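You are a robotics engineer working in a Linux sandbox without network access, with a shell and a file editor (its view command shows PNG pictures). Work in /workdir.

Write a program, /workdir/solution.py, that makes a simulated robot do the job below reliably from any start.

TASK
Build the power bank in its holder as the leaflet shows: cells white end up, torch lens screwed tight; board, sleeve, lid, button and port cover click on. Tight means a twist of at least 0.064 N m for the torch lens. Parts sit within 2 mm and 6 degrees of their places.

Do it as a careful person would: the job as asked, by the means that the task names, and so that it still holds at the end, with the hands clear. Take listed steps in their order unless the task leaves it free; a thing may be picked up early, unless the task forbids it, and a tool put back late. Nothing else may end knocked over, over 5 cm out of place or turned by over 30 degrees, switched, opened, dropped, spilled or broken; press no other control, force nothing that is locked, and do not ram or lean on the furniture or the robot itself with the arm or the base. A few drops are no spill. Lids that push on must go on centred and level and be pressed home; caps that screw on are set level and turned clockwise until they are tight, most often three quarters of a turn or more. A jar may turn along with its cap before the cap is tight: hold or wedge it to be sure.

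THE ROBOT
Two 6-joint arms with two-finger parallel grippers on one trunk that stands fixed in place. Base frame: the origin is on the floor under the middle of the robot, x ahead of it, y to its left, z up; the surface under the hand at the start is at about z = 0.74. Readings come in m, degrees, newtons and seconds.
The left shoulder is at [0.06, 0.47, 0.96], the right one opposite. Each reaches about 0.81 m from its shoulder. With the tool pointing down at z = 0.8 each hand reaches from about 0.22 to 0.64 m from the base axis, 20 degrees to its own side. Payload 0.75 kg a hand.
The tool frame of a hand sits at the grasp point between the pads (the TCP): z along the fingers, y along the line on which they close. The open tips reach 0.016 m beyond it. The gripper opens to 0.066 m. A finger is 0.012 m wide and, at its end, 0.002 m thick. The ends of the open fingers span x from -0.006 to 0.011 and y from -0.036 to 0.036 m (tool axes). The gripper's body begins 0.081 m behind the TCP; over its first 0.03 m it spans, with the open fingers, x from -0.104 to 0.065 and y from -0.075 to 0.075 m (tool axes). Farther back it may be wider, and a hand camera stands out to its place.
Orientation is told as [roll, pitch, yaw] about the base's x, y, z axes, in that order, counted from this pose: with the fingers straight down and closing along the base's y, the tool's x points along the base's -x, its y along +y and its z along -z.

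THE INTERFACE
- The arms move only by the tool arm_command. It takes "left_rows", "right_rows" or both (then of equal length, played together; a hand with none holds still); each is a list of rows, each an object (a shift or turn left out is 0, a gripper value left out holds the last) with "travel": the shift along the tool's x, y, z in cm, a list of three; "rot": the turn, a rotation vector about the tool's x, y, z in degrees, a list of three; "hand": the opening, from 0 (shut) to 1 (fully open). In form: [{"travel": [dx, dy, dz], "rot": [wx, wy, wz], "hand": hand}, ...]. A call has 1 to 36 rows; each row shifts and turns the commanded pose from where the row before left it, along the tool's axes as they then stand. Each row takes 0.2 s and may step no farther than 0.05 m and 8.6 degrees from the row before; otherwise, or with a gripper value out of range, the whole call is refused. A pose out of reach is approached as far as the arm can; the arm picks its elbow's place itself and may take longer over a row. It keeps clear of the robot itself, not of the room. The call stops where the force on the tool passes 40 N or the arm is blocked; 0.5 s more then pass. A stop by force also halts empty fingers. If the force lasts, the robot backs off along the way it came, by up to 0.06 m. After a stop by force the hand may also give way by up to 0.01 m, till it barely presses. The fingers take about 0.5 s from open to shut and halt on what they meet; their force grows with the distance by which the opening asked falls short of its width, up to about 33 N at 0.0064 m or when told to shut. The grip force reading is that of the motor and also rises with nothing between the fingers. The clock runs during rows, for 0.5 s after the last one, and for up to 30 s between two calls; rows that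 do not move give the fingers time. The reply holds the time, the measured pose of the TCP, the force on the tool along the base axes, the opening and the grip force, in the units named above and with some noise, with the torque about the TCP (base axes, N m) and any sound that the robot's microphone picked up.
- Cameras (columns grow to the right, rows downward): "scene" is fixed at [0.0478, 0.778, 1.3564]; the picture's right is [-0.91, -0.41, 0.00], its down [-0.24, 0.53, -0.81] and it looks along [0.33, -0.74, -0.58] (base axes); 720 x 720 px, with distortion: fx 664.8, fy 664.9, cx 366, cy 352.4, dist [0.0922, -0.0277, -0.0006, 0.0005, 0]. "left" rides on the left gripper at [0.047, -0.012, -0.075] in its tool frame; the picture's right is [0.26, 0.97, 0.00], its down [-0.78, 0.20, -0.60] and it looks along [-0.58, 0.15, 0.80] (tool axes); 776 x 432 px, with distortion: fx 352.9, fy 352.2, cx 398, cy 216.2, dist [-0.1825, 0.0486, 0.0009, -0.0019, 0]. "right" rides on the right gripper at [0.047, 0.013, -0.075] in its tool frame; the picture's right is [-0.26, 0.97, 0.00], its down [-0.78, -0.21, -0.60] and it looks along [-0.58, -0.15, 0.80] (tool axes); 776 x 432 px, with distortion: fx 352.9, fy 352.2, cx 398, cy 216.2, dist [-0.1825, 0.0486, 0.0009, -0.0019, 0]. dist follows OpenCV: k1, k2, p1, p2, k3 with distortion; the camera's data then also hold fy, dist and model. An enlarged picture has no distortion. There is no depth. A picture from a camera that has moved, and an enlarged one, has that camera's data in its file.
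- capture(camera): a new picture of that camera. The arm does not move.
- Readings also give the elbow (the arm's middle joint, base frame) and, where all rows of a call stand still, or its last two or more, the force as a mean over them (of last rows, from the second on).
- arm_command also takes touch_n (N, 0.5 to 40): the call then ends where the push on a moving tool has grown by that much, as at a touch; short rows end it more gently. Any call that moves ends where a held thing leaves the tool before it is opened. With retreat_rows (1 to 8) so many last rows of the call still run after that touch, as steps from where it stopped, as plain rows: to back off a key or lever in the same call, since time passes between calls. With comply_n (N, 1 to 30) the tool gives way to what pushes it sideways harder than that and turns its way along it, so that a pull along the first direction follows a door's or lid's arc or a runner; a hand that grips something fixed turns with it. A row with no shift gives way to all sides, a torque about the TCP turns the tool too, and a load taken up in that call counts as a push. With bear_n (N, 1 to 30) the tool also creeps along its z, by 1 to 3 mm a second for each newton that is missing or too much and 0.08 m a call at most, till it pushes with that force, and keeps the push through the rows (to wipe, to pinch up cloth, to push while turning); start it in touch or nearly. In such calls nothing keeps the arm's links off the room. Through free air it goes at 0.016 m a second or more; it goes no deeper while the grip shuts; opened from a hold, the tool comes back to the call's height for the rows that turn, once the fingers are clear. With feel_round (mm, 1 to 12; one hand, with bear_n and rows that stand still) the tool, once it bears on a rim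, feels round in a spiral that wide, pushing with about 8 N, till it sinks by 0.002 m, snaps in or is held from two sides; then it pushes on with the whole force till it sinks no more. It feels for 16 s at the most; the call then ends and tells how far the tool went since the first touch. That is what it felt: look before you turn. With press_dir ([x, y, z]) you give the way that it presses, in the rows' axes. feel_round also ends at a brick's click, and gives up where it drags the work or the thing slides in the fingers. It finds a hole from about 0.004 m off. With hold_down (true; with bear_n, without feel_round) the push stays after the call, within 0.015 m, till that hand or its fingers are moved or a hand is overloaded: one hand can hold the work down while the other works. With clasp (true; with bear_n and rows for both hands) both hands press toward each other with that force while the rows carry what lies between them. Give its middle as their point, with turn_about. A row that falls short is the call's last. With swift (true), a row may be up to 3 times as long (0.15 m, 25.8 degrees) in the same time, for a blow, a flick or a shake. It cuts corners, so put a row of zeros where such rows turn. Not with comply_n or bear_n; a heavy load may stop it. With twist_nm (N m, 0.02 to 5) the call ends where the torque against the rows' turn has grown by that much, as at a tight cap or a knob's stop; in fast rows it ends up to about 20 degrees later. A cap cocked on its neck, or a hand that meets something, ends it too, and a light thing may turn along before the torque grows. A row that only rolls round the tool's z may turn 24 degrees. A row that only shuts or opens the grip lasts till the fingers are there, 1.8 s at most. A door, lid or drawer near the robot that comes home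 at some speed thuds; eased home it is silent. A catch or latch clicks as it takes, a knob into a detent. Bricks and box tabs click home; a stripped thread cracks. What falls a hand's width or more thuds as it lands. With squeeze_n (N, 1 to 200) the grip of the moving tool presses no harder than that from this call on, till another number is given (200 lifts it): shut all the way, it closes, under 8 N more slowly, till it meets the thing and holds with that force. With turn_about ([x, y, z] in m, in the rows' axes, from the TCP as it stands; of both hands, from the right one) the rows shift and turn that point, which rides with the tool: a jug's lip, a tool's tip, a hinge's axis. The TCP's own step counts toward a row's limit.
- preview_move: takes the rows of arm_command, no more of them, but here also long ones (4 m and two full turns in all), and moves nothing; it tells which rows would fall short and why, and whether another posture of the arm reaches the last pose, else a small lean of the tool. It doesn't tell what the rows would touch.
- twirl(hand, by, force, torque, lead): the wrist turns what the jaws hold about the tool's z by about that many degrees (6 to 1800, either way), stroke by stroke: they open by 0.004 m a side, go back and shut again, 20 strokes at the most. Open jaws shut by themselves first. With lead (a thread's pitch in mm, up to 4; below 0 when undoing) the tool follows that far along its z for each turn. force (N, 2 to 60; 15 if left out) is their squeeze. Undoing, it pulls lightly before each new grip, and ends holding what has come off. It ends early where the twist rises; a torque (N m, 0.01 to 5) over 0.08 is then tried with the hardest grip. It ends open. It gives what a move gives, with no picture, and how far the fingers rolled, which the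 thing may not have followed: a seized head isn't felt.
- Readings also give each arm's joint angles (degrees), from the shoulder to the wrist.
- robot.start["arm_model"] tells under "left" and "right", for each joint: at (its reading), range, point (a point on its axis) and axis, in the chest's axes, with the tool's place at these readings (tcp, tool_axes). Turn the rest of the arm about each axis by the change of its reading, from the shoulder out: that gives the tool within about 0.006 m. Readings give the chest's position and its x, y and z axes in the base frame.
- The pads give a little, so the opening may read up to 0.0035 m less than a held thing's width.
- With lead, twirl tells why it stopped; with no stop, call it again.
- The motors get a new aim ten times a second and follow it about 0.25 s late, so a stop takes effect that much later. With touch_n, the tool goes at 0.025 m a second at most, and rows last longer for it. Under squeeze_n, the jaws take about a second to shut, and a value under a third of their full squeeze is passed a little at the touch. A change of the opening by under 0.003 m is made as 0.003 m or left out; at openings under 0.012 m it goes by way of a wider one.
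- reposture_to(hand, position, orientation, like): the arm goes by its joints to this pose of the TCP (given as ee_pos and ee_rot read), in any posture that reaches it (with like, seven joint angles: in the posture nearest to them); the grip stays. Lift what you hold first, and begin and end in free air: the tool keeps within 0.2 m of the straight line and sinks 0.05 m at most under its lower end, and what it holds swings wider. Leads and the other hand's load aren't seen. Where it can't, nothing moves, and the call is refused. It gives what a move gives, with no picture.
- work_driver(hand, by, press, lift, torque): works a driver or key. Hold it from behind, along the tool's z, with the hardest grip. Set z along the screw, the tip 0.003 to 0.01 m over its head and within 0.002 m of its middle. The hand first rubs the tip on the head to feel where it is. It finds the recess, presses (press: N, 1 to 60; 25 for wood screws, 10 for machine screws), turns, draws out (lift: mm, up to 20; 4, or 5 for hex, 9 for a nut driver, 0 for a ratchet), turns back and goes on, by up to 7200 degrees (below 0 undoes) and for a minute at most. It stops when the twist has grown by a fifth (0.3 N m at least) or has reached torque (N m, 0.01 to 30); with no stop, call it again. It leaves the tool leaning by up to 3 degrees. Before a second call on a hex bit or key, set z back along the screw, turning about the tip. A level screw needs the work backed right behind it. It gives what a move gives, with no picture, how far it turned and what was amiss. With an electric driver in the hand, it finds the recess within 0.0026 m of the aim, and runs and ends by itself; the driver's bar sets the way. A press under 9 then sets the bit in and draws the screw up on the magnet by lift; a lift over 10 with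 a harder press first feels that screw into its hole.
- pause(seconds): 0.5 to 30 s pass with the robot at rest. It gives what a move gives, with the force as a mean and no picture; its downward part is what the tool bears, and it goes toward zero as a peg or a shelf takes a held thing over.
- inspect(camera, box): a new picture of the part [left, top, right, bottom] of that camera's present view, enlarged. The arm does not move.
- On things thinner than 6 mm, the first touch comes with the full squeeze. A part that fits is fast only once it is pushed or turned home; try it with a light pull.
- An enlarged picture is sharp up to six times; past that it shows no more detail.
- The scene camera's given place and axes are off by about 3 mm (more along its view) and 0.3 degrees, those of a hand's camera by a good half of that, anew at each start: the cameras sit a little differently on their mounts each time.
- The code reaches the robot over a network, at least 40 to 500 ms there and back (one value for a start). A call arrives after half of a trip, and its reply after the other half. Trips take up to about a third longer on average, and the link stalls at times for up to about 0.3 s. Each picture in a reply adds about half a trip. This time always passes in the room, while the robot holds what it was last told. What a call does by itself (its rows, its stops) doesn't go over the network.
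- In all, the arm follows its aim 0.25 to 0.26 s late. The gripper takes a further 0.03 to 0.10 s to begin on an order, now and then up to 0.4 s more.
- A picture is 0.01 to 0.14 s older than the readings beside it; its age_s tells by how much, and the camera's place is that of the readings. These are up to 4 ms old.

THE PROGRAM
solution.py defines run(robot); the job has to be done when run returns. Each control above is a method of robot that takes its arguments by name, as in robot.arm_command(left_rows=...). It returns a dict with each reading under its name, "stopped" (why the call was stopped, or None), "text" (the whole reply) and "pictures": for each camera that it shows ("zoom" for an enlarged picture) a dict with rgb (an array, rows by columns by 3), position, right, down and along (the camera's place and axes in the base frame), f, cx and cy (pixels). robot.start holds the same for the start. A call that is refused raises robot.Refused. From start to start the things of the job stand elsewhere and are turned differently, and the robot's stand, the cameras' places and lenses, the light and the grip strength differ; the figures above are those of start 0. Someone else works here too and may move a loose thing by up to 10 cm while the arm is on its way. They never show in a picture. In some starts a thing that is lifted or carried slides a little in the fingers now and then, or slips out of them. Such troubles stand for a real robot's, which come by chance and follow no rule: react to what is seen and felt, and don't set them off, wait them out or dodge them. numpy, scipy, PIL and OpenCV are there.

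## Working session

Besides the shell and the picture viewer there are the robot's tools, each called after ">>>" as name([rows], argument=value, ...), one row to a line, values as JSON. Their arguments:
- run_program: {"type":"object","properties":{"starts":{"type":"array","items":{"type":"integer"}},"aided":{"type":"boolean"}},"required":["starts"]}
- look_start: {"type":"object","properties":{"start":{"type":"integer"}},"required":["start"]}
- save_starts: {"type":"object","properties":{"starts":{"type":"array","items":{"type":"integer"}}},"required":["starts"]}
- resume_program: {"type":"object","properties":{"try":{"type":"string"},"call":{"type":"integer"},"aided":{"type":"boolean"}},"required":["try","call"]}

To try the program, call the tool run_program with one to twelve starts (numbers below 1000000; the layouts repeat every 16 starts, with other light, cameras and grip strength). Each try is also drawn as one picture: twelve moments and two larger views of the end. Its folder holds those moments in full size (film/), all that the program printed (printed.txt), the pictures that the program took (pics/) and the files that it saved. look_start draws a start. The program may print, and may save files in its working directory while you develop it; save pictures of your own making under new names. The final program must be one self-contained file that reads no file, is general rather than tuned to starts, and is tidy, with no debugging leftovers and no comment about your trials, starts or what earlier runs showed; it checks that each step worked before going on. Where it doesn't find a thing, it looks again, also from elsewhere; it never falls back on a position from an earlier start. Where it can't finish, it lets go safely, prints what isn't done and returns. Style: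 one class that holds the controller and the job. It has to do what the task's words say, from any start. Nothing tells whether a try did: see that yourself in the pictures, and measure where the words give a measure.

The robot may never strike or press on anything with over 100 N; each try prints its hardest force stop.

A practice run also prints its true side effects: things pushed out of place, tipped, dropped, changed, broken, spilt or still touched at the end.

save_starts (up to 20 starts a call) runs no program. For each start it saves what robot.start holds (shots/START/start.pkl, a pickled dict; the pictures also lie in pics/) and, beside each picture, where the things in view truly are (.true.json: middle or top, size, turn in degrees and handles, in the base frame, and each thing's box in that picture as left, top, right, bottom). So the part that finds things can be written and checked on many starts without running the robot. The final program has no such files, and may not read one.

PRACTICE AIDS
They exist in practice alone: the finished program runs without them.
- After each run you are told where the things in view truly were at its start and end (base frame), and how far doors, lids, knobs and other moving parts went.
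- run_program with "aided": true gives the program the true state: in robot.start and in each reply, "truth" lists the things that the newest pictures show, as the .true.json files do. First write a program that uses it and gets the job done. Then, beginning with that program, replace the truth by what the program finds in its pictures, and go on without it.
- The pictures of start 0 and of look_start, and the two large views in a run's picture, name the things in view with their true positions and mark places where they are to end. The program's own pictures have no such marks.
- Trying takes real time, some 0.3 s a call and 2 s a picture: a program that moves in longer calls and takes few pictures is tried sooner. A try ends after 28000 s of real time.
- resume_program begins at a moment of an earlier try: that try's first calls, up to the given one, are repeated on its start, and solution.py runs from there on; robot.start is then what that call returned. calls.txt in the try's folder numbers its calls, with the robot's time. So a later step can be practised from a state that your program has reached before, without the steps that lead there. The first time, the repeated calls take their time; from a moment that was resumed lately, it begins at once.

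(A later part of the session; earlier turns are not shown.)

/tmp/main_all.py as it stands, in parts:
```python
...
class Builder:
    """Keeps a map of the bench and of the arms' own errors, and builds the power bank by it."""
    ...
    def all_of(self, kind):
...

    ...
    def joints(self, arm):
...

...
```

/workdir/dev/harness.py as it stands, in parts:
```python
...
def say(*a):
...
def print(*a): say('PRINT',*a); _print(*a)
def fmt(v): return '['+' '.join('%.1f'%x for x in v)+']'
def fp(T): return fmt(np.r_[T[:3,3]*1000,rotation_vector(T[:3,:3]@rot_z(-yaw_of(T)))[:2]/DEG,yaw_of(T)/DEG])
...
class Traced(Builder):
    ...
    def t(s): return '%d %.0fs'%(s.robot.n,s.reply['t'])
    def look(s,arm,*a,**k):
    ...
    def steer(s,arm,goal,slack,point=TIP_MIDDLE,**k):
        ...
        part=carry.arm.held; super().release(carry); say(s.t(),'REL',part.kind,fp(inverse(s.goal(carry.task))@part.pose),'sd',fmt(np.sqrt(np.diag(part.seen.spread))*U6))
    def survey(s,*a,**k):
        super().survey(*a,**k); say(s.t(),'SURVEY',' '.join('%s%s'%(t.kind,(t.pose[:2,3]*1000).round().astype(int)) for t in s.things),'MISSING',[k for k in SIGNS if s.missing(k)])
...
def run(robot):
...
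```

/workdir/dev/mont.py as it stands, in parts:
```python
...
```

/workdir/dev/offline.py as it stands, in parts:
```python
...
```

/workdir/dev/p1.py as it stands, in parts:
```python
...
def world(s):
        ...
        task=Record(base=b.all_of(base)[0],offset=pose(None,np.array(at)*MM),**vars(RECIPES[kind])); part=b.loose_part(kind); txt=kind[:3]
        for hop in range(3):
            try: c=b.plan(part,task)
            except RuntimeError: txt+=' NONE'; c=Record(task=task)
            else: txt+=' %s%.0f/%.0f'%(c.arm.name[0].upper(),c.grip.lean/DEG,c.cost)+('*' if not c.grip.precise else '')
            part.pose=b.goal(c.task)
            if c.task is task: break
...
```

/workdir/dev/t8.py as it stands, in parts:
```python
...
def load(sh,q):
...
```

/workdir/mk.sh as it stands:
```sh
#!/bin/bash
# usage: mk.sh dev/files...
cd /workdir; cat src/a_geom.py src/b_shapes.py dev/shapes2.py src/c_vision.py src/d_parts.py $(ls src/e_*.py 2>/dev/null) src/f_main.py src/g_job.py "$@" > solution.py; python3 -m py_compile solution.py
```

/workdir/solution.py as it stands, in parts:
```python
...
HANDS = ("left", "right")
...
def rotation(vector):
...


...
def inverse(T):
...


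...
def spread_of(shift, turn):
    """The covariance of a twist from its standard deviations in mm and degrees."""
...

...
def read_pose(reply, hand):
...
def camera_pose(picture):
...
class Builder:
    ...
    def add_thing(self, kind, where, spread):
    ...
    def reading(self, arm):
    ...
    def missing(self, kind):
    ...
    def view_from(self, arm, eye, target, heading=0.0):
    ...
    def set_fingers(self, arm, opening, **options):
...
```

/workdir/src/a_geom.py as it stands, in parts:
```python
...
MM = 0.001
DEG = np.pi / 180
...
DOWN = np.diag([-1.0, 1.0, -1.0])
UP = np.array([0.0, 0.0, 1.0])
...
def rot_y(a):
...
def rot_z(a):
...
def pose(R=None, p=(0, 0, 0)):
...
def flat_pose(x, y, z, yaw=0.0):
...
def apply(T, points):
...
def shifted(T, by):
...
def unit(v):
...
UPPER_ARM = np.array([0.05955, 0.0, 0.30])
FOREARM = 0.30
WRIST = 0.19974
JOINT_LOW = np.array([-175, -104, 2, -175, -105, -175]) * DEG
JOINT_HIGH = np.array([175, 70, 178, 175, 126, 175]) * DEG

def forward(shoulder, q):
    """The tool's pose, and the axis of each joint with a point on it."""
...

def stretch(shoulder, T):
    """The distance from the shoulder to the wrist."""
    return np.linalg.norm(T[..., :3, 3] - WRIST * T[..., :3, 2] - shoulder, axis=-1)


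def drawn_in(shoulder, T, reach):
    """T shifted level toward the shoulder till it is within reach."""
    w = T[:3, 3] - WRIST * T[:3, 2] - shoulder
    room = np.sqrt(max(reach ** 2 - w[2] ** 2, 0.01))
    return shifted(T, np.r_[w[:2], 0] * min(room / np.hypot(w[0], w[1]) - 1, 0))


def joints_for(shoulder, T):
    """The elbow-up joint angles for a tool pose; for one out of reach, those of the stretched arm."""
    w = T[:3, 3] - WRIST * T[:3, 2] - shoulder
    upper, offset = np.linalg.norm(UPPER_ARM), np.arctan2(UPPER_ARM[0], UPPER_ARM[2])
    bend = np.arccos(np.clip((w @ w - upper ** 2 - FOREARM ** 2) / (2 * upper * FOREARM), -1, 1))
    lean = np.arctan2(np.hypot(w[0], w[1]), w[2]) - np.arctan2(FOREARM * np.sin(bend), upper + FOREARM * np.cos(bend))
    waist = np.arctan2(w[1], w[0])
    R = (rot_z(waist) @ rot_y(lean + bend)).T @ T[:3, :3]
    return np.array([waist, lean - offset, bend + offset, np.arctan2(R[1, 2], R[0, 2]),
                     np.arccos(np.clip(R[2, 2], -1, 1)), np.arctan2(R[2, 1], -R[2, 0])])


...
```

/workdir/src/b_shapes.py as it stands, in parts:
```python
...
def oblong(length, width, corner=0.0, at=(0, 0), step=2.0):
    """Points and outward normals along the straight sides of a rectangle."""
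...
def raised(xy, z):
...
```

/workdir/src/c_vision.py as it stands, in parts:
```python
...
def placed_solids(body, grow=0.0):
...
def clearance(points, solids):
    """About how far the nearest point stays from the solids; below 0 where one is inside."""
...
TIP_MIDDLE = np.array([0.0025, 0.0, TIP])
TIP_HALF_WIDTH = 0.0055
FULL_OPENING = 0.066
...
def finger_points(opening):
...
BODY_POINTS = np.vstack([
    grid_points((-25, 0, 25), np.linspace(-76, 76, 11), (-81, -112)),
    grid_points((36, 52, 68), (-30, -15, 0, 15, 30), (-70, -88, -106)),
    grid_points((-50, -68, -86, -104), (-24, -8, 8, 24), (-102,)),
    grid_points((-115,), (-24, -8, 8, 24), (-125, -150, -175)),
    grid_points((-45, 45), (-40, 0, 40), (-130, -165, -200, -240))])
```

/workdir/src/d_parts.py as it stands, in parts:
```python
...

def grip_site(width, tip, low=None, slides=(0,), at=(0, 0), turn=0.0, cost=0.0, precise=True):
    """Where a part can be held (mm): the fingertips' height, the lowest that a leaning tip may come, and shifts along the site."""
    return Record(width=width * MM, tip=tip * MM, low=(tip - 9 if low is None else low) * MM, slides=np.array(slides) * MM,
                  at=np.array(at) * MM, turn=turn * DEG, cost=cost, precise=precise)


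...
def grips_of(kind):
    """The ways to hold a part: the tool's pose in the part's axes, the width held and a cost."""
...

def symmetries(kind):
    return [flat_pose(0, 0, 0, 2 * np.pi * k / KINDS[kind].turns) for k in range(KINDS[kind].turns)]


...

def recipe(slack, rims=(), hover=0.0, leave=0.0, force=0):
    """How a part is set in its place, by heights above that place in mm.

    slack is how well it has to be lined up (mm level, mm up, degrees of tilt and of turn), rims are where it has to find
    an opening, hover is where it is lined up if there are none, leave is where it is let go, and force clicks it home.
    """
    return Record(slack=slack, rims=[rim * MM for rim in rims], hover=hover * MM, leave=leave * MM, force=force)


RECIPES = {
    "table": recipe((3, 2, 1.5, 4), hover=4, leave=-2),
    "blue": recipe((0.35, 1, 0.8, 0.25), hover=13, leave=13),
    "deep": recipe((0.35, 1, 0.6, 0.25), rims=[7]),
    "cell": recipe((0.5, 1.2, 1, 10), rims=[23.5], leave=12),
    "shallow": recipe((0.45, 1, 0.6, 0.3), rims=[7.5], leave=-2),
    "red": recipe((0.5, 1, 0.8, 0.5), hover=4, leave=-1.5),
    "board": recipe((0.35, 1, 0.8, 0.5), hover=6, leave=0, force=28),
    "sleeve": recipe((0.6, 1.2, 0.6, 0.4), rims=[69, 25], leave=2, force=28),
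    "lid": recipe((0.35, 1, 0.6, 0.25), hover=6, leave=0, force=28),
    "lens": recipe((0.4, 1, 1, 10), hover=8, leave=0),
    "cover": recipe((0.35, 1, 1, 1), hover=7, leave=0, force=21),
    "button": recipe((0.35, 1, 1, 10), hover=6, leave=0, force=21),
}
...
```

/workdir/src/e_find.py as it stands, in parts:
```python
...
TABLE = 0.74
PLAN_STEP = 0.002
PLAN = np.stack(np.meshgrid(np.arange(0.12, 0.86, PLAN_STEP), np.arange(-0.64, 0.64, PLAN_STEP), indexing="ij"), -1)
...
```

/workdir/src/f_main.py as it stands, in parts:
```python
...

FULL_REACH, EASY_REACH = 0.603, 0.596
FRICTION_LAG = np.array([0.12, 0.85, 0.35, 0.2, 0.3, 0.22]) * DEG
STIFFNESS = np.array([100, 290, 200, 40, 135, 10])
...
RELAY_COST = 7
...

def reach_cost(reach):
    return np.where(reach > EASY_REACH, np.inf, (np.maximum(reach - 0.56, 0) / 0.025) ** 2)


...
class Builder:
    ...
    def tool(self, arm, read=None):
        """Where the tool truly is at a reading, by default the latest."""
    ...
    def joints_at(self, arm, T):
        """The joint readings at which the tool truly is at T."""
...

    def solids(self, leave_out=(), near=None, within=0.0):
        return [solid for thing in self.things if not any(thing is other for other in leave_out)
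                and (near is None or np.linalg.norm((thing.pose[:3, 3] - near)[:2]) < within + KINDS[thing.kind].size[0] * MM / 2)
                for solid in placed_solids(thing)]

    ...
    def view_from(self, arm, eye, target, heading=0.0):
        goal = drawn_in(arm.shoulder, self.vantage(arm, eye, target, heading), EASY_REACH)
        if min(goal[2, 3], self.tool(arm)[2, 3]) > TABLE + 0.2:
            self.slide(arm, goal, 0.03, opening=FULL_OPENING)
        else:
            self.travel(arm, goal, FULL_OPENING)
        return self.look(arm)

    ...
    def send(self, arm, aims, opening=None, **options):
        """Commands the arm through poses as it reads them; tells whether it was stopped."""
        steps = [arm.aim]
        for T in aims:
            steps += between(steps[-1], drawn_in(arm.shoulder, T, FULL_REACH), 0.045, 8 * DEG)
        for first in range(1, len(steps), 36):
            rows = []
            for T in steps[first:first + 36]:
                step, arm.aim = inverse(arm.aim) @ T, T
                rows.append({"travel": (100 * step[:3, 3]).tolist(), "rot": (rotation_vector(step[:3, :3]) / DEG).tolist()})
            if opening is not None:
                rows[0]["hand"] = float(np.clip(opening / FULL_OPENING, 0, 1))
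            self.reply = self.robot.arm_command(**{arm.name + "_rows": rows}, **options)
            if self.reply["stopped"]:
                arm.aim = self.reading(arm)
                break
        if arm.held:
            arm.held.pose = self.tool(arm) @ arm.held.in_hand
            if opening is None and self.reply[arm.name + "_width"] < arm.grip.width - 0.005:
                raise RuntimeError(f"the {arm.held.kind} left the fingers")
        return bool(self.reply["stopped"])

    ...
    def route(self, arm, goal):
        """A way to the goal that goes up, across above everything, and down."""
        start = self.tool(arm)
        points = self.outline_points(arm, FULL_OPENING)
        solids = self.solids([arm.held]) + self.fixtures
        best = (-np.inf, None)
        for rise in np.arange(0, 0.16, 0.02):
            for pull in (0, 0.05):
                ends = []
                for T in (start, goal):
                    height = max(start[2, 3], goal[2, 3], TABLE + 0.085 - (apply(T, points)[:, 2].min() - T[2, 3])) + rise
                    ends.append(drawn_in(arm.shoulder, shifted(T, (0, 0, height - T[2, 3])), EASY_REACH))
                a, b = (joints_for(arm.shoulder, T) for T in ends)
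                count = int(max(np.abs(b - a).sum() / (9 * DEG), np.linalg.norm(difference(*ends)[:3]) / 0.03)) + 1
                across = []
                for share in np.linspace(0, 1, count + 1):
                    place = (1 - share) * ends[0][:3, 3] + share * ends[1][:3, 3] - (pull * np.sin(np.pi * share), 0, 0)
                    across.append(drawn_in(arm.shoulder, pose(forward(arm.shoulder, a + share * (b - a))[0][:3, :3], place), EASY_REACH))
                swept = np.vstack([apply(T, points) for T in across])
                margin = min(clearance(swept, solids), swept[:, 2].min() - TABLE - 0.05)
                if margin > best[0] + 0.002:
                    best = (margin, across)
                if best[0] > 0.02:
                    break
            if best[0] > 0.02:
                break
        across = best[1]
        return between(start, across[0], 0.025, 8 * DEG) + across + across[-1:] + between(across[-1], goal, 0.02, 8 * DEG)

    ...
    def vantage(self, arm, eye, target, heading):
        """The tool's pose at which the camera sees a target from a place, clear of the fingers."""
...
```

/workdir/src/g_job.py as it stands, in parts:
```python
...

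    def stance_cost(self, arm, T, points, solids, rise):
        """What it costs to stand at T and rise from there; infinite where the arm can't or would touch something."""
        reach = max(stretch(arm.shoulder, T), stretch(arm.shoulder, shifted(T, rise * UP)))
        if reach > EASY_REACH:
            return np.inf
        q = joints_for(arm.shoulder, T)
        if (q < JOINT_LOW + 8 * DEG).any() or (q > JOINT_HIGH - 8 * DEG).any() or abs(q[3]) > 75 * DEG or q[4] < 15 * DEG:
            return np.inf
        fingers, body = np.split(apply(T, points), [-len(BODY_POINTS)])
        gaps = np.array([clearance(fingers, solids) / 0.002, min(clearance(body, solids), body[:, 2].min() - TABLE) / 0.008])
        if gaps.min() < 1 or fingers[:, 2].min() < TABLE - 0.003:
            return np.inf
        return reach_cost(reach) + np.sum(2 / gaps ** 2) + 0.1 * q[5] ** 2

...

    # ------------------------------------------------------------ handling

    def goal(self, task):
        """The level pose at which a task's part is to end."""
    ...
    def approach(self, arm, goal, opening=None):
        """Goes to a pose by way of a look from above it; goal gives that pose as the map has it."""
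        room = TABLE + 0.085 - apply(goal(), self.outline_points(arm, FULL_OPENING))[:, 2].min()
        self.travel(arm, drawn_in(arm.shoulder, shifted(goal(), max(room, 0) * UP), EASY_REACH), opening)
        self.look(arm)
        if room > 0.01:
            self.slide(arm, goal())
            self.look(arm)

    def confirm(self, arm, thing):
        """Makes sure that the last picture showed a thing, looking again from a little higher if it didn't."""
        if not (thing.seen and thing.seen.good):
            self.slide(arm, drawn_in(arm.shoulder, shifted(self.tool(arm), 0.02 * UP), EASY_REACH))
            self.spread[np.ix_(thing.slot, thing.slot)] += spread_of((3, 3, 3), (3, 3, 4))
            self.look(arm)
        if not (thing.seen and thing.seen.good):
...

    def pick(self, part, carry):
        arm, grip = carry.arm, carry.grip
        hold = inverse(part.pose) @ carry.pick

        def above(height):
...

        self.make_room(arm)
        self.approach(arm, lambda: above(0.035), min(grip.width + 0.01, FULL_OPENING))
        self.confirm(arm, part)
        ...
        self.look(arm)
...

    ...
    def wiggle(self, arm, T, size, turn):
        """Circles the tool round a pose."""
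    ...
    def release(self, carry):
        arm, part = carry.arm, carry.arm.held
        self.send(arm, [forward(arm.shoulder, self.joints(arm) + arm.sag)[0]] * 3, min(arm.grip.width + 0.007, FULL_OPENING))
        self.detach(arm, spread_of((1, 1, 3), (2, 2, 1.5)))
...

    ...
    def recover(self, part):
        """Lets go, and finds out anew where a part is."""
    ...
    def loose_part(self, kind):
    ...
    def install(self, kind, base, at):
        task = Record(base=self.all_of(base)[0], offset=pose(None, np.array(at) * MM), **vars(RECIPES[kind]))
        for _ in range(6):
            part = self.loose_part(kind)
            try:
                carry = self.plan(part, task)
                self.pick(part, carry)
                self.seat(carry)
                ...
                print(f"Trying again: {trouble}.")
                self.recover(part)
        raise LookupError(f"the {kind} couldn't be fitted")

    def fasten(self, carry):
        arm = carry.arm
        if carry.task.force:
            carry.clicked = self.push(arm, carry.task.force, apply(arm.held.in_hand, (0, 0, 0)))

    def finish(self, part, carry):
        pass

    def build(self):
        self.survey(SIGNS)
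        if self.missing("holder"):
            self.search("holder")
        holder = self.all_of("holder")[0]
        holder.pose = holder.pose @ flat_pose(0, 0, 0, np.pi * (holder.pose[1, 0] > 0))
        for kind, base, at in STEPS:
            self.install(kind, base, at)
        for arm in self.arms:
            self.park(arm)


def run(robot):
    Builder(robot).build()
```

```bash
cd /workdir; cat > dev/p2.py <<'E'
import sys; sys.path.insert(0,'/workdir/dev')
from p1 import *
def why(b,arm,part,where,rise,n=6):
    out=[]
    for g in grips_of(part.kind):
        for turn in symmetries(part.kind):
            T=where@turn@g.pose; r=max(stretch(arm.shoulder,T),stretch(arm.shoulder,shifted(T,rise*UP)))
            if r>0.603: continue
            pts=apply(T,np.vstack([finger_points(min(g.width+0.008,0.066)),BODY_POINTS])); q=joints_for(arm.shoulder,T)
            c={t.kind+str((t.pose[:2,3]*1000).round().astype(int)):clearance(pts,placed_solids(t)) for t in b.things if t is not part}; c['fix']=clearance(pts,b.fixtures); c['table']=pts[-len(BODY_POINTS):,2].min()-TABLE
            out.append((g.cost,'lean %.0f at %s reach %.0f q %s '%(g.lean/DEG,fmt(g.middle*1000),r*1000,(q/DEG).round())+' '.join('%s:%.0f'%(k,v*1000) for k,v in c.items() if v<0.008)))
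    for o in sorted(out)[:n]: print('   ',arm.name,o[1])
for a in sys.argv[1:]:
    s,kind,where=a.split(':'); b=world(int(s)); part=b.all_of(kind)[0]; print(a,fp(part.pose))
    P=part.pose if where=='s' else b.all_of('holder')[0].pose@pose(None,(0,0,float(where)*MM))
    for arm in b.arms: why(b,arm,part,P,0.02)
E
python3 dev/p2.py 7:blue:22 7:deep:10.6 1:board:s 4:board:s 5:board:s 10:board:s
```

```text
7:blue:22 [456.0 -140.0 751.0 0.0 0.0 -90.0]
    left lean 40 at [15.0 0.0 -0.5] reach 600 q [ -29.   74.   28.  -39.   63. -105.] holder[584  25]:2 cell[607 219]:-7 cell[569 219]:-2 cell[569 183]:-2
    left lean 48 at [0.0 0.0 0.1] reach 598 q [-28.  75.  30. -50.  59. -98.] holder[584  25]:2 cell[607 255]:1 cell[607 219]:-1 cell[569 255]:3 cell[569 219]:2 cell[569 183]:-2
    left lean 40 at [30.0 0.0 -0.5] reach 592 q [ -28.   70.   35.  -41.   60. -101.] holder[584  25]:2 cell[607 255]:5 cell[607 219]:-2 cell[569 255]:5 cell[569 219]:1 cell[569 183]:-2
    left lean 48 at [15.0 0.0 0.1] reach 591 q [-27.  72.  37. -51.  58. -94.] holder[584  25]:2 cell[607 255]:-3 cell[607 219]:-4 cell[569 255]:0 cell[569 219]:-1 cell[569 183]:-1
    left lean 32 at [40.0 0.0 -0.8] reach 598 q [ -29.   71.   29.  -31.   66. -109.] holder[584  25]:2 cell[607 219]:-4 cell[569 219]:-2
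    left lean -40 at [-15.0 0.0 -0.5] reach 601 q [-29.  75.  25. -39.  64.  73.] holder[584  25]:2 cell[569 183]:6
    right lean 48 at [40.0 0.0 0.1] reach 603 q [ 29.  78.  23.  48.  61. 102.] holder[584  25]:2
7:deep:10.6 [469.0 100.0 740.0 0.0 0.0 -29.0]
    left lean 40 at [15.0 0.0 14.0] reach 599 q [ -29.   73.   28.  -39.   63. -105.] holder[584  25]:4 cell[607 219]:-7 cell[569 219]:-2 cell[569 183]:-2
    left lean 48 at [0.0 0.0 14.1] reach 598 q [-28.  75.  30. -49.  59. -98.] holder[584  25]:3 cell[607 255]:1 cell[607 219]:-1 cell[569 255]:3 cell[569 219]:2 cell[569 183]:-2
    left lean 40 at [30.0 0.0 14.0] reach 592 q [ -28.   70.   36.  -41.   61. -101.] holder[584  25]:4 cell[607 255]:8 cell[607 219]:-2 cell[569 255]:8 cell[569 219]:1 cell[569 183]:1
    left lean 48 at [15.0 0.0 14.1] reach 591 q [-27.  71.  37. -51.  58. -94.] holder[584  25]:3 cell[607 255]:-3 cell[607 219]:-4 cell[569 255]:0 cell[569 219]:-1 cell[569 183]:-1
    left lean 32 at [40.0 0.0 14.0] reach 598 q [ -29.   71.   29.  -31.   66. -110.] holder[584  25]:4 cell[607 219]:-0 cell[569 219]:-0
    left lean -40 at [-15.0 0.0 14.0] reach 601 q [-29.  74.  26. -39.  64.  73.] holder[584  25]:4 cell[569 183]:7
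    right lean 48 at [40.0 0.0 14.1] reach 603 q [ 29.  78.  23.  48.  61. 102.] holder[584  25]:3
1:board:s [709.0 -255.0 740.0 0.0 0.0 106.0]
    right lean 24 at [-38.0 0.0 8.5] reach 593 q [ 15.  69.  35.   1.  53. 179.] sleeve[ 576 -250]:-0
    right lean 32 at [-38.0 0.0 9.2] reach 567 q [ 15.  61.  52.   1.  34. 178.] sleeve[ 576 -250]:-0
    right lean -24 at [-38.0 0.0 8.5] reach 598 q [15. 71. 30.  0. 55. -1.] sleeve[ 576 -250]:-0
    right lean 40 at [-38.0 0.0 9.8] reach 545 q [ 15.  58.  63.   2.  19. 177.] sleeve[ 576 -250]:-0
    right lean 40 at [-38.0 0.0 9.8] reach 592 q [  25.   71.   36.  -40.   54. -108.] sleeve[ 576 -250]:1
    right lean 40 at [-38.0 0.0 9.8] reach 596 q [  5.  73.  32.  39.  57. 107.] 
4:board:s [711.0 -322.0 740.0 0.0 0.0 72.0]
    right lean 40 at [-30.0 0.0 4.7] reach 601 q [-1. 76. 26. 41. 70. 95.] 
    right lean 48 at [-15.0 0.0 5.3] reach 601 q [-2. 79. 26. 50. 69. 90.] table:5
    right lean 48 at [-30.0 0.0 5.3] reach 597 q [-3. 76. 31. 51. 68. 87.] table:5
    right lean 40 at [-40.0 0.0 4.7] reach 598 q [-2. 75. 30. 41. 69. 93.] 
    right lean -40 at [-30.0 0.0 4.7] reach 602 q [ -1.  77.  25.  41.  70. -84.] 
    right lean -48 at [-15.0 0.0 5.3] reach 602 q [ -2.  79.  25.  50.  69. -89.] 
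5:board:s [590.0 110.0 739.0 0.0 0.0 84.0]
    left lean 24 at [15.0 0.0 3.4] reach 599 q [ -25.   72.   29.  -24.   72. -103.] fix:-5
    left lean 32 at [0.0 0.0 4.1] reach 596 q [-24.  72.  32. -33.  68. -98.] fix:-9
    left lean 32 at [-15.0 0.0 4.1] reach 600 q [ -26.   75.   26.  -32.   70. -101.] cell[601 208]:3 fix:-8
    left lean 32 at [15.0 0.0 4.1] reach 591 q [-23.  70.  37. -33.  67. -95.] cell[601 208]:6 fix:-10
    left lean 16 at [30.0 0.0 2.7] reach 603 q [ -26.   74.   23.  -15.   78. -108.] fix:-2
    left lean -24 at [15.0 0.0 3.4] reach 600 q [-26.  73.  27. -24.  73.  76.] cell[601 208]:-4 fix:-4
    right lean 48 at [-38.0 0.0 10.4] reach 599 q [  48.   77.   29.  -14.   28. -162.] red[468 -30]:2
    right lean -48 at [-38.0 0.0 10.4] reach 602 q [ 48.  78.  25. -13.  30.  17.] red[468 -30]:6
10:board:s [631.0 -45.0 747.0 0.0 0.0 -89.0]
    left lean 48 at [-38.0 0.0 10.4] reach 585 q [ -39.   70.   41.  -11.   21. -167.] deep[473 113]:0
    left lean -48 at [-38.0 0.0 10.4] reach 588 q [-39.  71.  39. -10.  23.  13.] 
    right lean 40 at [-38.0 0.0 9.8] reach 596 q [ 37.  73.  31.   9.  37. 166.] 
    right lean 48 at [-38.0 0.0 10.4] reach 577 q [ 37.  67.  47.  20.  20. 155.] 
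    right lean -40 at [-38.0 0.0 9.8] reach 600 q [ 37.  74.  27.   9.  39. -13.] 
    right lean -48 at [-38.0 0.0 10.4] reach 580 q [ 37.  68.  45.  19.  21. -24.] red[543 -46]:5
```

```bash
cd /workdir; python3 - <<'E'
import sys; sys.path.insert(0,'/workdir/dev')
from core import *
st=pickle.load(open('shots/7/start.pkl','rb')); m=st['arm_model']['left']
for k,v in m.items(): print(k,np.round(v,3).tolist())
b=Builder(Record(start=st)); print(b.joints(b.arms[0])/DEG, st['left_joint angles'],b.arms[0].shoulder)
# largest shoulder angles ever read
import glob
mx=0
for f in glob.glob('runs/0*/log.pkl'):
    _,log=pickle.load(open(f,'rb'))
    for e in log:
        if e[0]=='move': mx=max(mx,e[3]['left_joint angles'][1],e[3]['right_joint angles'][1])
print(mx)
E
```

```text
at [-39.72, 22.21, 0.0, 73.33, 0.05, 85.4, -39.59]
range [[-175.0, 175.0], [-104.0, 70.0], [0.0, 0.0], [2.0, 178.0], [-175.0, 175.0], [-105.0, 126.0], [-175.0, 175.0]]
point [[0.06, 0.47, -0.048], [0.06, 0.47, 0.0], [0.06, 0.47, 0.0], [0.19, 0.578, 0.255], [0.343, 0.705, 0.236], [0.419, 0.768, 0.226], [0.418, 0.767, 0.122]]
axis [[0.0, 0.0, -1.0], [-0.639, 0.769, 0.0], [0.0, 0.0, 0.0], [-0.639, 0.769, 0.0], [-0.766, -0.636, 0.097], [-0.639, 0.769, -0.001], [0.012, 0.011, 1.0]]Traceback (most recent call last):
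  File "<stdin>", line 4, in <module>
    return _wrapfunc(a, 'round', decimals=decimals, out=out)
    return _wrapit(obj, method, *args, **kwds)
    result = getattr(arr, method)(*args, **kwds)
numpy._core._exceptions._UFuncOutputCastingError: Cannot cast ufunc 'multiply' output from dtype('float64') to dtype('bool') with casting rule 'same_kind'
```

```bash
cd /workdir; python3 - <<'E'
s=open('src/a_geom.py').read()
a=s.index("def stretch(");b=s.index("def joints_for(")
s=s[:a]+'''def spare_reach(shoulder, wrist):
    """How much farther out the wrist could go at its height before the elbow is straight or the shoulder at its stop."""
    w = wrist - shoulder
    out, _, up = rot_y(JOINT_HIGH[1] - 0.7 * DEG) @ UPPER_ARM
    straight = np.sqrt(np.maximum(LONGEST ** 2 - w[..., 2] ** 2, 0.01))
    stopped = out + np.sqrt(np.maximum(FOREARM ** 2 - np.minimum(w[..., 2] - up, 0) ** 2, 0))
    return np.minimum(straight, stopped) - np.hypot(w[..., 0], w[..., 1])


def wrist_of(T):
    return T[..., :3, 3] - WRIST * T[..., :3, 2]


def drawn_in(shoulder, T, spare=0.0):
    """T shifted level toward the shoulder till so much reach is to spare."""
    return shifted(T, unit((wrist_of(T) - shoulder) * (1, 1, 0)) * min(spare_reach(shoulder, wrist_of(T)) - spare, 0))


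'''+s[b:]
s=s.replace("WRIST = 0.19974\n","WRIST = 0.19974\nLONGEST = 0.603\n").replace("    w = T[:3, 3] - WRIST * T[:3, 2] - shoulder\n    upper","    w = wrist_of(T) - shoulder\n    upper")
open('src/a_geom.py','w').write(s)

s=open('src/f_main.py').read()
s=s.replace("FULL_REACH, EASY_REACH = 0.603, 0.596\n","SPARE = 0.005\n")
s=s.replace("drawn_in(arm.shoulder, T, FULL_REACH)","drawn_in(arm.shoulder, T)")
s=s.replace('''def reach_cost(reach):
    return np.where(reach > EASY_REACH, np.inf, (np.maximum(reach - 0.56, 0) / 0.025) ** 2)
''','''def reach_cost(spare):
    return np.where(spare < SPARE, np.inf, (np.maximum(0.04 - spare, 0) / 0.025) ** 2 + (np.maximum(0.012 - spare, 0) / 0.004) ** 2)
''')
s=s.replace('''    def solids(self, leave_out''','''    def spare(self, arm, T):
        """The reach that is left with the tool truly at T."""
        read = forward(arm.shoulder, self.joints_at(arm, T))[0]
        return min(spare_reach(arm.shoulder, wrist_of(read)), spare_reach(arm.shoulder, wrist_of(T)) + 0.005)

    def in_reach(self, arm, T):
        """T, drawn in toward the shoulder as far as need be."""
        T = drawn_in(arm.shoulder, T)
        return drawn_in(arm.shoulder, T, SPARE + spare_reach(arm.shoulder, wrist_of(T)) - self.spare(arm, T))

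    def solids(self, leave_out''')
s=s.replace("drawn_in(arm.shoulder, self.vantage(arm, eye, target, heading), EASY_REACH)","self.in_reach(arm, self.vantage(arm, eye, target, heading))")
s=s.replace("drawn_in(arm.shoulder, shifted(T, (0, 0, height - T[2, 3])), EASY_REACH)","self.in_reach(arm, shifted(T, (0, 0, height - T[2, 3])))")
s=s.replace("drawn_in(arm.shoulder, pose(forward(arm.shoulder, a + share * (b - a))[0][:3, :3], place), EASY_REACH)","self.in_reach(arm, pose(forward(arm.shoulder, a + share * (b - a))[0][:3, :3], place))")
assert 'EASY_REACH' not in s
open('src/f_main.py','w').write(s)

s=open('src/g_job.py').read()
a=s.index("    def stance_cost(");b=s.index("    # ------------------------------------------------------------ handling")
s=s[:a]+'''    def gaps(self, T, opening, solids):
        """How far the fingers and the gripper's body stay from the solids and the table, as shares of what they need."""
        fingers, body = apply(T, finger_points(opening)), apply(T, BODY_POINTS)
        return np.array([min(clearance(fingers, solids), fingers[:, 2].min() - TABLE + 0.005) / 0.0015,
                         min(clearance(body, solids), body[:, 2].min() - TABLE) / 0.006])

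    def stance_cost(self, arm, T, opening, solids, rise):
        """What it costs to stand at T and rise from there; infinite where the arm can't or would touch something."""
        spare = min(self.spare(arm, T), self.spare(arm, shifted(T, rise * UP)))
        q = joints_for(arm.shoulder, T)
        if spare < SPARE or abs(q[3]) > 75 * DEG or not 12 * DEG < q[4] < 118 * DEG or abs(q[5]) > 167 * DEG:
            return np.inf
        gaps = self.gaps(T, opening, solids)
        return np.inf if gaps.min() < 1 else reach_cost(spare) + np.sum(3 / gaps ** 2) + 0.1 * q[5] ** 2

    def stances(self, arm, part, task=None, ignore=()):
        """For each grip, the cost and pose of the best stance where a task lets go of the part, or else where it stands."""
        where, rise = part.pose, 0.02
        if task:
            where, rise = shifted(self.goal(task), max(task.leave, 0) * UP), max(*task.rims, task.hover, 0) + 0.006 - max(task.leave, 0)
        solids = self.solids([part, *ignore], where[:3, 3], 0.22) + self.fixtures
        found = []
        for grip, holds in zip(grips_of(part.kind), holds_of(part.kind)):
            tools = where @ holds
            tools = tools[(spare_reach(arm.shoulder, wrist_of(tools)) > 0) & (tools[:, 2, 2] < -0.4)]
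            if task and task.base.kind != "table" and not grip.precise:
                tools = []
            costs = [self.stance_cost(arm, T, grip.opening, solids, rise) for T in tools]
            found.append((min(costs), tools[np.argmin(costs)]) if costs else (np.inf, None))
        return found

    def best_carry(self, arm, part, task, starts, ends):
        """The cheapest grip with which one arm takes the part from the one set of stances to the other."""
        grips = grips_of(part.kind)
        costs = [grip.cost + start[0] + end[0] for grip, start, end in zip(grips, starts, ends)]
        best = int(np.argmin(costs))
        return Record(cost=costs[best], arm=arm, part=part, task=task, grip=grips[best], pick=starts[best][1], place=ends[best][1])

    def free_spots(self, part):
        """The poses in which a part could stand on the bare table, in the middle of the bench."""
        length, width, _ = KINDS[part.kind].size
        rim = raised(oblong(length + 16, width + 16, -0.8, step=8)[0], 0) * MM
        area = np.vstack([rim * share for share in (1, 0.65, 0.3)])
        yaws = [0.0] if KINDS[part.kind].turns == ROUND else np.arange(0, 2 * np.pi / KINDS[part.kind].turns, 15 * DEG)
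        spots = np.array([flat_pose(x, y, TABLE, yaw) for x in np.arange(0.2, 0.6, 0.02) for y in np.arange(-0.24, 0.37, 0.02) for yaw in yaws])
        cells = np.round((np.einsum("sij,pj->spi", spots[:, :2, :3], area) + spots[:, None, :2, 3] - PLAN[0, 0]) / PLAN_STEP).astype(int)
        return np.array([spot for spot in spots[self.bare[cells[..., 0], cells[..., 1]].all(1)]
                         if clearance(apply(spot, area) + 0.005 * UP, self.solids([part], spot[:3, 3], 0.09) + self.fixtures) > 0.002])

    def relay(self, part, starts, ends, limit, ignore=(), keep_clear=None):
        """The first half of the cheapest way by a stop on the table, with the cost of the whole."""
        best, spots = Record(cost=limit, arm=None), self.free_spots(part)
        if not len(spots):
            return best
        wrists = np.einsum("sij,gtj->sgti", spots[:, :3, :3], wrist_of(holds_of(part.kind))) + spots[:, None, None, :3, 3]
        reach = [reach_cost(spare_reach(arm.shoulder, wrists).max(-1) - 0.005) + [grip.cost for grip in grips_of(part.kind)] for arm in self.arms]
        first, second = (np.array([(r + [cost for cost, _ in each]).min(1) for r, each in zip(reach, stances)]) for stances in (starts, ends))
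        hopes = first.min(0) + second.min(0) + RELAY_COST
        if keep_clear is not None:
            hopes[np.linalg.norm(spots[:, None, :2, 3] - keep_clear[:, :2], axis=-1).min(1) < KINDS[part.kind].size[0] * MM / 2 + 0.03] = np.inf
        for _ in range(10):
            index = hopes.argmin()
            if hopes[index] + 1 >= best.cost:
                break
            giver, taker = first[:, index].argmin(), second[:, index].argmin()
            task = Record(base=Record(kind="table", pose=np.eye(4)), offset=spots[index], **vars(RECIPES["table"]))
            there = {k: self.stances(self.arms[k], part, task, ignore) for k in {giver, taker}}
            carry = self.best_carry(self.arms[giver], part, task, starts[giver], there[giver])
            carry.then = self.best_carry(self.arms[taker], part, task, there[taker], ends[taker])
            carry.cost += RELAY_COST + carry.then.cost
            best = carry if carry.cost < best.cost else best
            hopes[(np.linalg.norm(spots[:, :2, 3] - spots[index, :2, 3], axis=1) < 0.03) & (spots[:, :2, 0] @ spots[index, :2, 0] > 0.9)] = np.inf
        return best

    def cheapest(self, part, task, ignore=()):
        """The best first carry toward a part's place, direct or by a stop on the table."""
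        starts = [self.stances(arm, part, None, ignore) for arm in self.arms]
        ends = [self.stances(arm, part, task, ignore) for arm in self.arms]
        direct = min((self.best_carry(arm, part, task, *pair) for arm, *pair in zip(self.arms, starts, ends)), key=lambda c: c.cost)
        direct.then = direct
        if direct.cost < RELAY_COST + 1:
            return direct
        relay = self.relay(part, starts, ends, direct.cost, ignore)
        return direct if relay.arm is None else relay

    def plan(self, part, task):
        """The next carry that helps a part to its place: of the part itself, or of one that stands in its way."""
        carry = self.cheapest(part, task)
        if carry.cost < np.inf:
            return carry
        loose = [thing for thing in self.things if thing.kind in ("cell", "sleeve", "deep", "shallow", "lid") and not thing.built]
        wish = self.cheapest(part, task, loose)
        if wish.cost < np.inf:
            needs = [(wish.pick, wish.grip.opening), (wish.then.place, wish.then.grip.opening)]
            keep_clear = np.vstack([apply(T, np.vstack([finger_points(opening), BODY_POINTS])) for T, opening in needs])
            gaps = [min(self.gaps(T, opening, placed_solids(thing)).min() for T, opening in needs) for thing in loose]
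            for thing in [loose[k] for k in np.argsort(gaps) if gaps[k] < 1 and loose[k] is not part]:
                anywhere = [[(0.0, None)] * len(grips_of(thing.kind))] * 2
                carry = self.relay(thing, [self.stances(arm, thing) for arm in self.arms], anywhere, np.inf, keep_clear=keep_clear)
                if carry.arm:
                    return carry
        raise RuntimeError(f"no hand can bring the {part.kind} to its place")

'''+s[b:]
s=s.replace("drawn_in(arm.shoulder, shifted(goal(), max(room, 0) * UP), EASY_REACH)","self.in_reach(arm, shifted(goal(), max(room, 0) * UP))")
s=s.replace("drawn_in(arm.shoulder, shifted(self.tool(arm), 0.02 * UP), EASY_REACH)","self.in_reach(arm, shifted(self.tool(arm), 0.02 * UP))")
s=s.replace("min(grip.width + 0.01, FULL_OPENING)","grip.opening").replace("min(arm.grip.width + 0.007, FULL_OPENING)","arm.grip.opening - 0.002")
s=s.replace('''    def pick(self, part, carry):
        arm, grip = carry.arm, carry.grip
''','''    def pick(self, carry):
        arm, grip, part = carry.arm, carry.grip, carry.part
''').replace("self.pick(part, carry)","self.pick(carry)")
s=s.replace('''        for _ in range(6):
            part = self.loose_part(kind)
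            try:
                carry = self.plan(part, task)
''','''        troubles = 0
        for _ in range(14):
            part = self.loose_part(kind)
            try:
                carry = self.plan(part, task)
                part = carry.part
''').replace('''                self.recover(part)
''','''                self.recover(part)
                troubles += 1
                if troubles > 3:
                    break
''')
assert 'EASY_REACH' not in s
open('src/g_job.py','w').write(s)

s=open('src/d_parts.py').read()
a=s.index("def grip_site(");b=s.index("def symmetries(")
s=s[:a]+'''def grip_site(width, tip, low, top, slides=(0,), at=(0, 0), turn=0.0, cost=0.0, room=9, precise=True):
    """Where a part can be held, in mm and degrees.

    tip is the fingertips' height, low the lowest that a leaning tip may come, top that of the faces held, slides are shifts
    along them, room is how much wider the fingers open, and a site that isn't precise serves only to fetch the part.
    """
    return Record(width=width * MM, tip=tip * MM, low=low * MM, top=top * MM, slides=np.array(slides) * MM,
                  at=np.array(at) * MM, turn=turn * DEG, cost=cost, room=room * MM, precise=precise)


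ROUND = 24
LONG = (0, -15, 15, -30, 30, -42, 42)
KINDS = {
    "holder": Record(size=(160, 91, 17.5), turns=2, sites=[]),
    "rack": Record(size=(184, 76, 17), turns=2, sites=[]),
    "blue": Record(size=(106, 43, 2), turns=2, sites=[grip_site(43, -0.8, -4, 1.3, LONG)]),
    "deep": Record(size=(107, 44, 24), turns=2, sites=[grip_site(44, 14, 10, 24, LONG)]),
    "cell": Record(size=(18, 18, 65), turns=ROUND, sites=[grip_site(18, 55, 46, 65)]),
    "shallow": Record(size=(107, 44, 11), turns=2, sites=[grip_site(44, 4, 1.5, 11, LONG)]),
    "red": Record(size=(100, 38, 10), turns=2, sites=[
        grip_site(11.5, 4.5, 3, 10, (0, -5, 5)), grip_site(23.5, 4.5, 3, 10, turn=90, cost=0.5)]),
    "board": Record(size=(96, 38, 14), turns=1, sites=[
        grip_site(38, 2.5, 1.2, 5.7, LONG), grip_site(20, 8, 6.8, 14, at=(35, 0), turn=90, cost=5, room=7, precise=False),
        *[grip_site(14, 7, 6.3, 10, at=(-38, 0), turn=turn, cost=7, precise=False) for turn in (30, 60, 90, 120, 150)]]),
    "sleeve": Record(size=(114, 51, 82), turns=2, sites=[
        grip_site(51.3, 70, 61, 82, LONG), grip_site(1.6, 70, 61, 82, (0, -10, 10), (56.2, 0), 90, 6, 14, False)]),
    "lid": Record(size=(114, 51, 22), turns=1, sites=[grip_site(51.3, 9, 6, 16, LONG)]),
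    "lens": Record(size=(27, 27, 12), turns=ROUND, sites=[grip_site(27, 4.5, 2, 12)]),
    "button": Record(size=(13, 13, 9), turns=ROUND, sites=[grip_site(12.8, 4.5, 3.5, 9)]),
    "cover": Record(size=(28, 20, 8), turns=2, sites=[grip_site(20.2, 4.5, 4, 8.3), grip_site(28, 4.5, 4, 8.3, turn=90, cost=0.3)]),
}
LEANS = np.arange(-48, 49, 8) * DEG
FINGER_FACE = np.array([(x * (TIP_HALF_WIDTH + 0.29 * back), 0, -back) for x in np.linspace(-1, 1, 21) for back in np.arange(0, 0.02, 0.0005)])


@cache
def grips_of(kind):
    """The ways to hold a part: the tool's pose in the part's axes, the middle and width of what is held, and a cost."""
    grips = []
    for site in KINDS[kind].sites:
        for side in (0, np.pi) if KINDS[kind].turns == 1 or site.at.any() else (0,):
            for lean in LEANS:
                R = rot_z(site.turn + side) @ DOWN @ rot_y(lean)
                face = FINGER_FACE @ R.T + max(site.tip, site.low + TIP_HALF_WIDTH * abs(np.sin(lean))) * UP
                touching = face[face[:, 2] < site.top].mean(0)
                for slide in site.slides:
                    middle = np.r_[site.at + slide * rot_z(site.turn)[:2, 0], touching[2]]
                    tip = middle - touching + face[:, 2].min() * UP + TIP_HALF_WIDTH * abs(np.sin(lean)) * UP
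                    grips.append(Record(pose=pose(R, tip - R @ TIP_MIDDLE), width=site.width, opening=site.width + site.room,
                                        lean=lean, middle=middle, precise=site.precise,
                                        cost=site.cost + (abs(lean - 5 * DEG) / (24 * DEG)) ** 2 + (slide / 0.025) ** 2))
    return grips


@cache
def holds_of(kind):
    """The tool's poses for each grip, by the part's symmetries."""
    return np.array([[turn @ grip.pose for turn in symmetries(kind)] for grip in grips_of(kind)])


'''+s[b:]
s=s.replace('"cover": recipe((0.35, 1, 1, 1), hover=7, leave=0, force=21)','"cover": recipe((0.35, 1, 1, 1), hover=7, leave=3, force=21)').replace('"button": recipe((0.35, 1, 1, 10), hover=6, leave=0, force=21)','"button": recipe((0.35, 1, 1, 10), hover=6, leave=2.5, force=21)')
open('src/d_parts.py','w').write(s)
s=open('dev/p1.py').read()
s=s.replace("for hop in range(3)","for hop in range(9)").replace("c=Record(task=task)","c=Record(task=task,part=part)").replace("part.pose=b.goal(c.task)","c.part.pose=b.goal(c.task)").replace("else '')\n            c.part","else '')+(c.part.kind[:3] if c.part is not part else '')\n            c.part")
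open('dev/p1.py','w').write(s)
E
(python3 dev/p1.py 0 1 2 3 4 5 6 7 > /tmp/a.txt 2>&1 &  python3 dev/p1.py 8 9 10 11 12 13 14 15 > /tmp/b.txt 2>&1; wait); cat /tmp/a.txt /tmp/b.txt
```

```text
0 blu L-8/2|dee L0/1|sha R40/5|red L-24/4|boa R-40/7|sle R-16/8 L0/0|lid R40/5|len L0/0|cov L0/2|but L0/1 cpu 11
1 blu L16/3|dee L16/1|sha R-16/10 L16/1|red R-16/10 L16/2|boa R8/7sle R40/17* L16/1|sle R24/9 L24/1|lid R24/10 L-16/2|len L-8/1|cov L24/3|but L8/2 cpu 22
2 blu L-8/2|dee L8/0|sha R32/3|red L-24/3|boa R0/9 L0/1|sle R32/3|lid R32/3|len L0/0|cov L0/2|but L0/1 cpu 13
3 blu R32/4|dee L-8/1|sha R32/2|red R32/3|boa R-32/8|sle R32/3|lid R32/2|len L0/0|cov L16/3|but L0/2 cpu 10
4 blu R32/4|dee L-24/4|sha R32/2|red R32/3|boa R0/7sle NONE|sle L32/3|lid R32/3|len L16/1|cov L40/5|but L24/4 cpu 22
5 blu L-8/2|dee L0/1|sha R24/10 L0/0|red L32/4|boa L16/15* L0/1|sle R-32/10 L-8/1|lid R24/9 L0/1|len L0/0|cov L8/3|but L0/1 cpu 18
6 blu L-8/3|dee L0/1|sha R40/6|red R48/6|boa R40/6|sle R-8/14* L-8/1|lid R40/5|len L0/0|cov L16/3|but L0/1 cpu 11
7 blu NONE|dee NONE|sha R-8/16 L40/7|red R-8/14 L40/6|boa R24/21* L40/7|sle R-8/14 L48/6|lid R-8/15 L40/7|len L32/3|cov L0/16 R48/9|but NONE cpu 20
8 blu R-8/2|dee R-8/1|sha R16/1|red R-8/1|boa R-8/1|sle R16/1|lid R16/1|len L24/2|cov L40/6|but L32/4 cpu 8
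9 blu L-8/2|dee L0/0|sha R40/5|red R40/6|boa R-8/9 L8/1|sle R40/5|lid R40/4|len L0/0|cov L16/3|but L0/1 cpu 11
10 blu L24/5|dee L24/4|sha R32/12 L32/2|red R32/13 L24/3|boa R48/21* L32/3|sle R-32/13 L32/3|lid R32/13 L32/3|len L16/1|cov L32/4|but L32/4 cpu 14
11 blu L24/4|dee L16/2|sha R32/12 L24/2|red R40/14 L16/2|boa L-40/6|sle R48/14 L32/2|lid R40/13 L24/2|len L-8/1|cov L24/4|but L24/3 cpu 11
12 blu L-8/2|dee L0/0|sha R40/4|red R40/6|boa R40/9|sle R-16/15* L-8/1|lid R40/4|len L0/0|cov L16/3|but L0/1 cpu 13
13 blu L0/1|dee L8/0|sha R40/5|red L0/1|boa L-8/2|sle R8/9 L24/2|lid R40/5|len L0/0|cov L0/2|but L0/1 cpu 12
14 blu L-8/2|dee L8/0|sha R24/2|red R24/2|boa R24/2|sle R24/2|lid R24/2|len L0/0|cov L0/2|but L0/1 cpu 10
15 blu L-32/7|dee L24/3|sha R40/4|red R40/6|boa R16/19* L32/3|sle R48/5|lid R40/4|len L16/1|cov L40/5|but L24/4 cpu 8
```

```bash
cd /workdir; python3 - <<'E'
s=open('src/g_job.py').read()
a=s.index("    def fasten(");b=s.index("    def build(")
s=s[:a]+'''    def fasten(self, carry):
        arm = carry.arm
        carry.clicked = False
        if carry.part.kind == "lens":
            self.screw(carry)
        elif carry.task.force and carry.task.leave <= 0.002:
            self.wiggle(arm, self.above(carry, carry.task.leave - 0.001), 0.0008, 0)
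            carry.clicked = self.push(arm, carry.task.force, arm.held.in_hand[:3, 3])
            self.look(arm)

    def screw(self, carry):
        arm = carry.arm
        self.look(arm)
        self.reply = self.robot.twirl(hand=arm.name, by=900, force=10, torque=0.08, lead=2)
        arm.aim = self.reading(arm)

    def finish(self, part, carry):
        """Presses a part home with the shut fingers, unless it has clicked."""
        arm, task = carry.arm, carry.task
        if not task.force or carry.clicked or task.button is None:
            return
        R = self.tool(arm)[:3, :3]
        point = TIP_MIDDLE + (-TIP_HALF_WIDTH * np.clip(R[2, 0] / 0.1, -1, 1), 0, 0)

        def above(height):
            return pose(R, apply(part.pose, task.button) + height * UP - R @ point)

        self.slide(arm, above(0.02), opening=0)
        self.look(arm)
        self.slide(arm, above(0.005), 0.006)
        self.steer(arm, above(0.003), (1, 1.5, 2, 3), point)
        self.slide(arm, above(-0.001), 0.002, free=False)
        carry.clicked = self.push(arm, task.force, point)
        self.slide(arm, shifted(self.tool(arm), 0.035 * UP), opening=0)
        self.set_fingers(arm, FULL_OPENING)
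        self.spread[np.ix_(part.slot, part.slot)] += spread_of((0.5, 0.5, 2), (2, 2, 0.5))
        self.look(arm)

'''+s[b:]
open('src/g_job.py','w').write(s)
s=open('src/d_parts.py').read()
s=s.replace("leave=0.0, force=0):","leave=0.0, force=0, button=None):").replace("leave=leave * MM, force=force)","leave=leave * MM, force=force,\n                  button=None if button is None else np.array(button) * MM)")
s=s.replace("hover=6, leave=0, force=28),\n    \"sleeve\"","hover=6, leave=0, force=28, button=(4, 0, 10)),\n    \"sleeve\"")
s=s.replace("hover=6, leave=0, force=28),\n    \"lens\"","hover=6, leave=0, force=28, button=(5, 0, 16)),\n    \"lens\"")
s=s.replace("leave=3, force=21)","leave=3, force=28, button=(0, 0, 8.3))").replace("leave=2.5, force=21)","leave=2.5, force=28, button=(0, 0, 9))")
open('src/d_parts.py','w').write(s)
s=open('dev/harness.py').read()
s=s.replace("    def survey(s","    def finish(s,part,carry):\n        super().finish(part,carry)\n        if carry.task.force: say(s.t(),'FIN',part.kind,carry.clicked,fp(inverse(s.goal(carry.task))@part.pose))\n    def survey(s")
open('dev/harness.py','w').write(s)
E
./mk.sh dev/harness.py
cat > dev/dry.py <<'E'
# dry run of solution.py against an ideal robot whose looks always succeed, to catch slips of the pen
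import sys,os,pickle,numpy as np
sys.path.insert(0,'/workdir/dev'); import p1
W=p1.world(int(sys.argv[1]) if len(sys.argv)>1 else 0)
os.makedirs('/tmp/dry',exist_ok=True); os.chdir('/tmp/dry')
exec(compile(open('/workdir/solution.py').read(),'/workdir/solution.py','exec'))
from scipy.spatial.transform import Rotation as Ro
class Dry:
    Refused=ValueError
    def __init__(s):
        s.start=W.robot.start; s.T={h:read_pose(s.start,h) for h in HANDS}; s.M={h:inverse(s.T[h])@camera_pose(s.start['pictures'][h]) for h in HANDS}; s.r=dict(s.start); s.r['stopped']=None
    def arm_command(s,**kw):
        for h in HANDS:
            for row in kw.get(h+'_rows',[]):
                assert np.linalg.norm(row['travel'])<5 and np.linalg.norm(row['rot'])<8.6
                s.T[h]=s.T[h]@pose(rotation(np.array(row['rot'])*DEG),np.array(row['travel'])/100); s.r['t']+=0.2
                if 'hand' in row: s.r[h+'_width']=max(row['hand']*0.066,G[0]-0.0012)
            s.r[h+'_ee_pos']=s.T[h][:3,3].copy(); s.r[h+'_ee_rot']=Ro.from_matrix(s.T[h][:3,:3]@DOWN).as_euler('xyz',degrees=True)
        s.r['t']+=0.5; s.r['text']=''; return dict(s.r)
    def twirl(s,**kw): return dict(s.r)
    def capture(s,camera):
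        C=s.T[camera]@s.M[camera]; p=dict(s.start['pictures'][camera]); p.update(position=C[:3,3],right=C[:3,0],down=C[:3,1],along=C[:3,2])
        return dict(pictures={camera:p})
G=[0]
FRICTION_LAG=FRICTION_LAG*1e-3
_pick=Builder.pick
def pick(s,c): G[0]=c.grip.width; _pick(s,c)
Builder.pick=pick
def survey(s,*a):
    if not s.things:
        s.view_from(s.arms[0],(0.3,0.3,1.09),(0.4,0.3,0.74))
        for t in W.things: s.add_thing(t.kind,t.pose,np.eye(6)*1e-6)
        while s.missing('cell'): s.add_thing('cell',flat_pose(0.3,0.3+0.03*s.missing('cell'),TABLE),np.eye(6)*1e-6)
        s.fixtures=W.fixtures; s.bare=W.bare
Builder.survey=survey
Builder.match=lambda s,v,t: Record(good=True,count=50,whole=50,share=1,surprise=0,spread=np.eye(6)*1e-8)
def push(s,arm,f,p,_p=Builder.push):
    T=s.tool(arm); r=_p(s,arm,f,p); s.slide(arm,T); return r
Builder.push=push
run(Dry()); print(open('log.txt').read()[-1500:])
E
time python3 dev/dry.py 0 | tail -25
```

```text
471 616s look l cover:50/1.00/0 
473 618s steer 1 [0.0 -0.0 -0.0 0.0 0.0 -0.0]
483 630s look l cover:50/1.00/0 
483 630s FIN cover False [0.0 0.0 0.0 0.0 0.0 0.0]
483 630s PLAN button [250.0 400.0 740.0 0.0 0.0 28.6] left direct cost 0.9 lean 0 at [0.0 0.0 6.5] cpu 0.6
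486 638s look l button:50/1.00/0 
488 640s look l button:50/1.00/0 
490 641s look l button:50/1.00/0 
491 642s steer 1 [0.1 -0.0 0.0 -0.0 -0.0 -0.0]
492 643s attach button width 11.6 0.1
494 644s look l button:50/1.00/0 hand[0.0 0.0 0.0 0.0 0.0 0.0]
497 653s look l button:50/1.00/0 hand[0.0 0.0 0.0 0.0 0.0 0.0]
499 654s look l button:50/1.00/0 hand[0.0 0.0 0.0 0.0 0.0 0.0]
500 655s steer 1 [0.0 -0.0 -0.0 -0.1 -0.1 -0.0]
    f 501 [0.0 -0.0 2.5 -0.0 0.0 60.0] F [-0.4 0.1 -0.2] M [-0.02  0.01  0.01]
    f 502 [0.0 -0.0 2.5 0.0 -0.0 60.0] F [-0.4 0.1 -0.2] M [-0.02  0.01  0.01]
504 658s look l button:50/1.00/0 
504 658s REL button [0.0 0.0 0.0 0.0 0.0 0.0] sd [0.1 0.1 0.1 0.0 0.0 0.0]
506 659s look l button:50/1.00/0 
508 661s steer 1 [0.0 -0.0 -0.0 0.1 0.1 -0.0]
518 673s look l button:50/1.00/0 
518 673s FIN button False [0.0 0.0 0.0 0.0 0.0 0.0]
left err [0.0 0.0 0.0 0.0 0.0 0.0] [0.0 0.0 0.0 0.0 0.0 0.0] [0.0 0.0 0.0 0.0 0.0 0.0] [0.0 0.0 0.0 0.0 0.0 0.0]
right err [0.0 0.0 0.0 0.0 0.0 0.0] [0.0 0.0 0.0 0.0 0.0 0.0] [0.0 0.0 0.0 0.0 0.0 0.0] [0.0 0.0 0.0 0.0 0.0 0.0]

real	0m16.856s
user	0m17.167s
sys	0m0.163s
```

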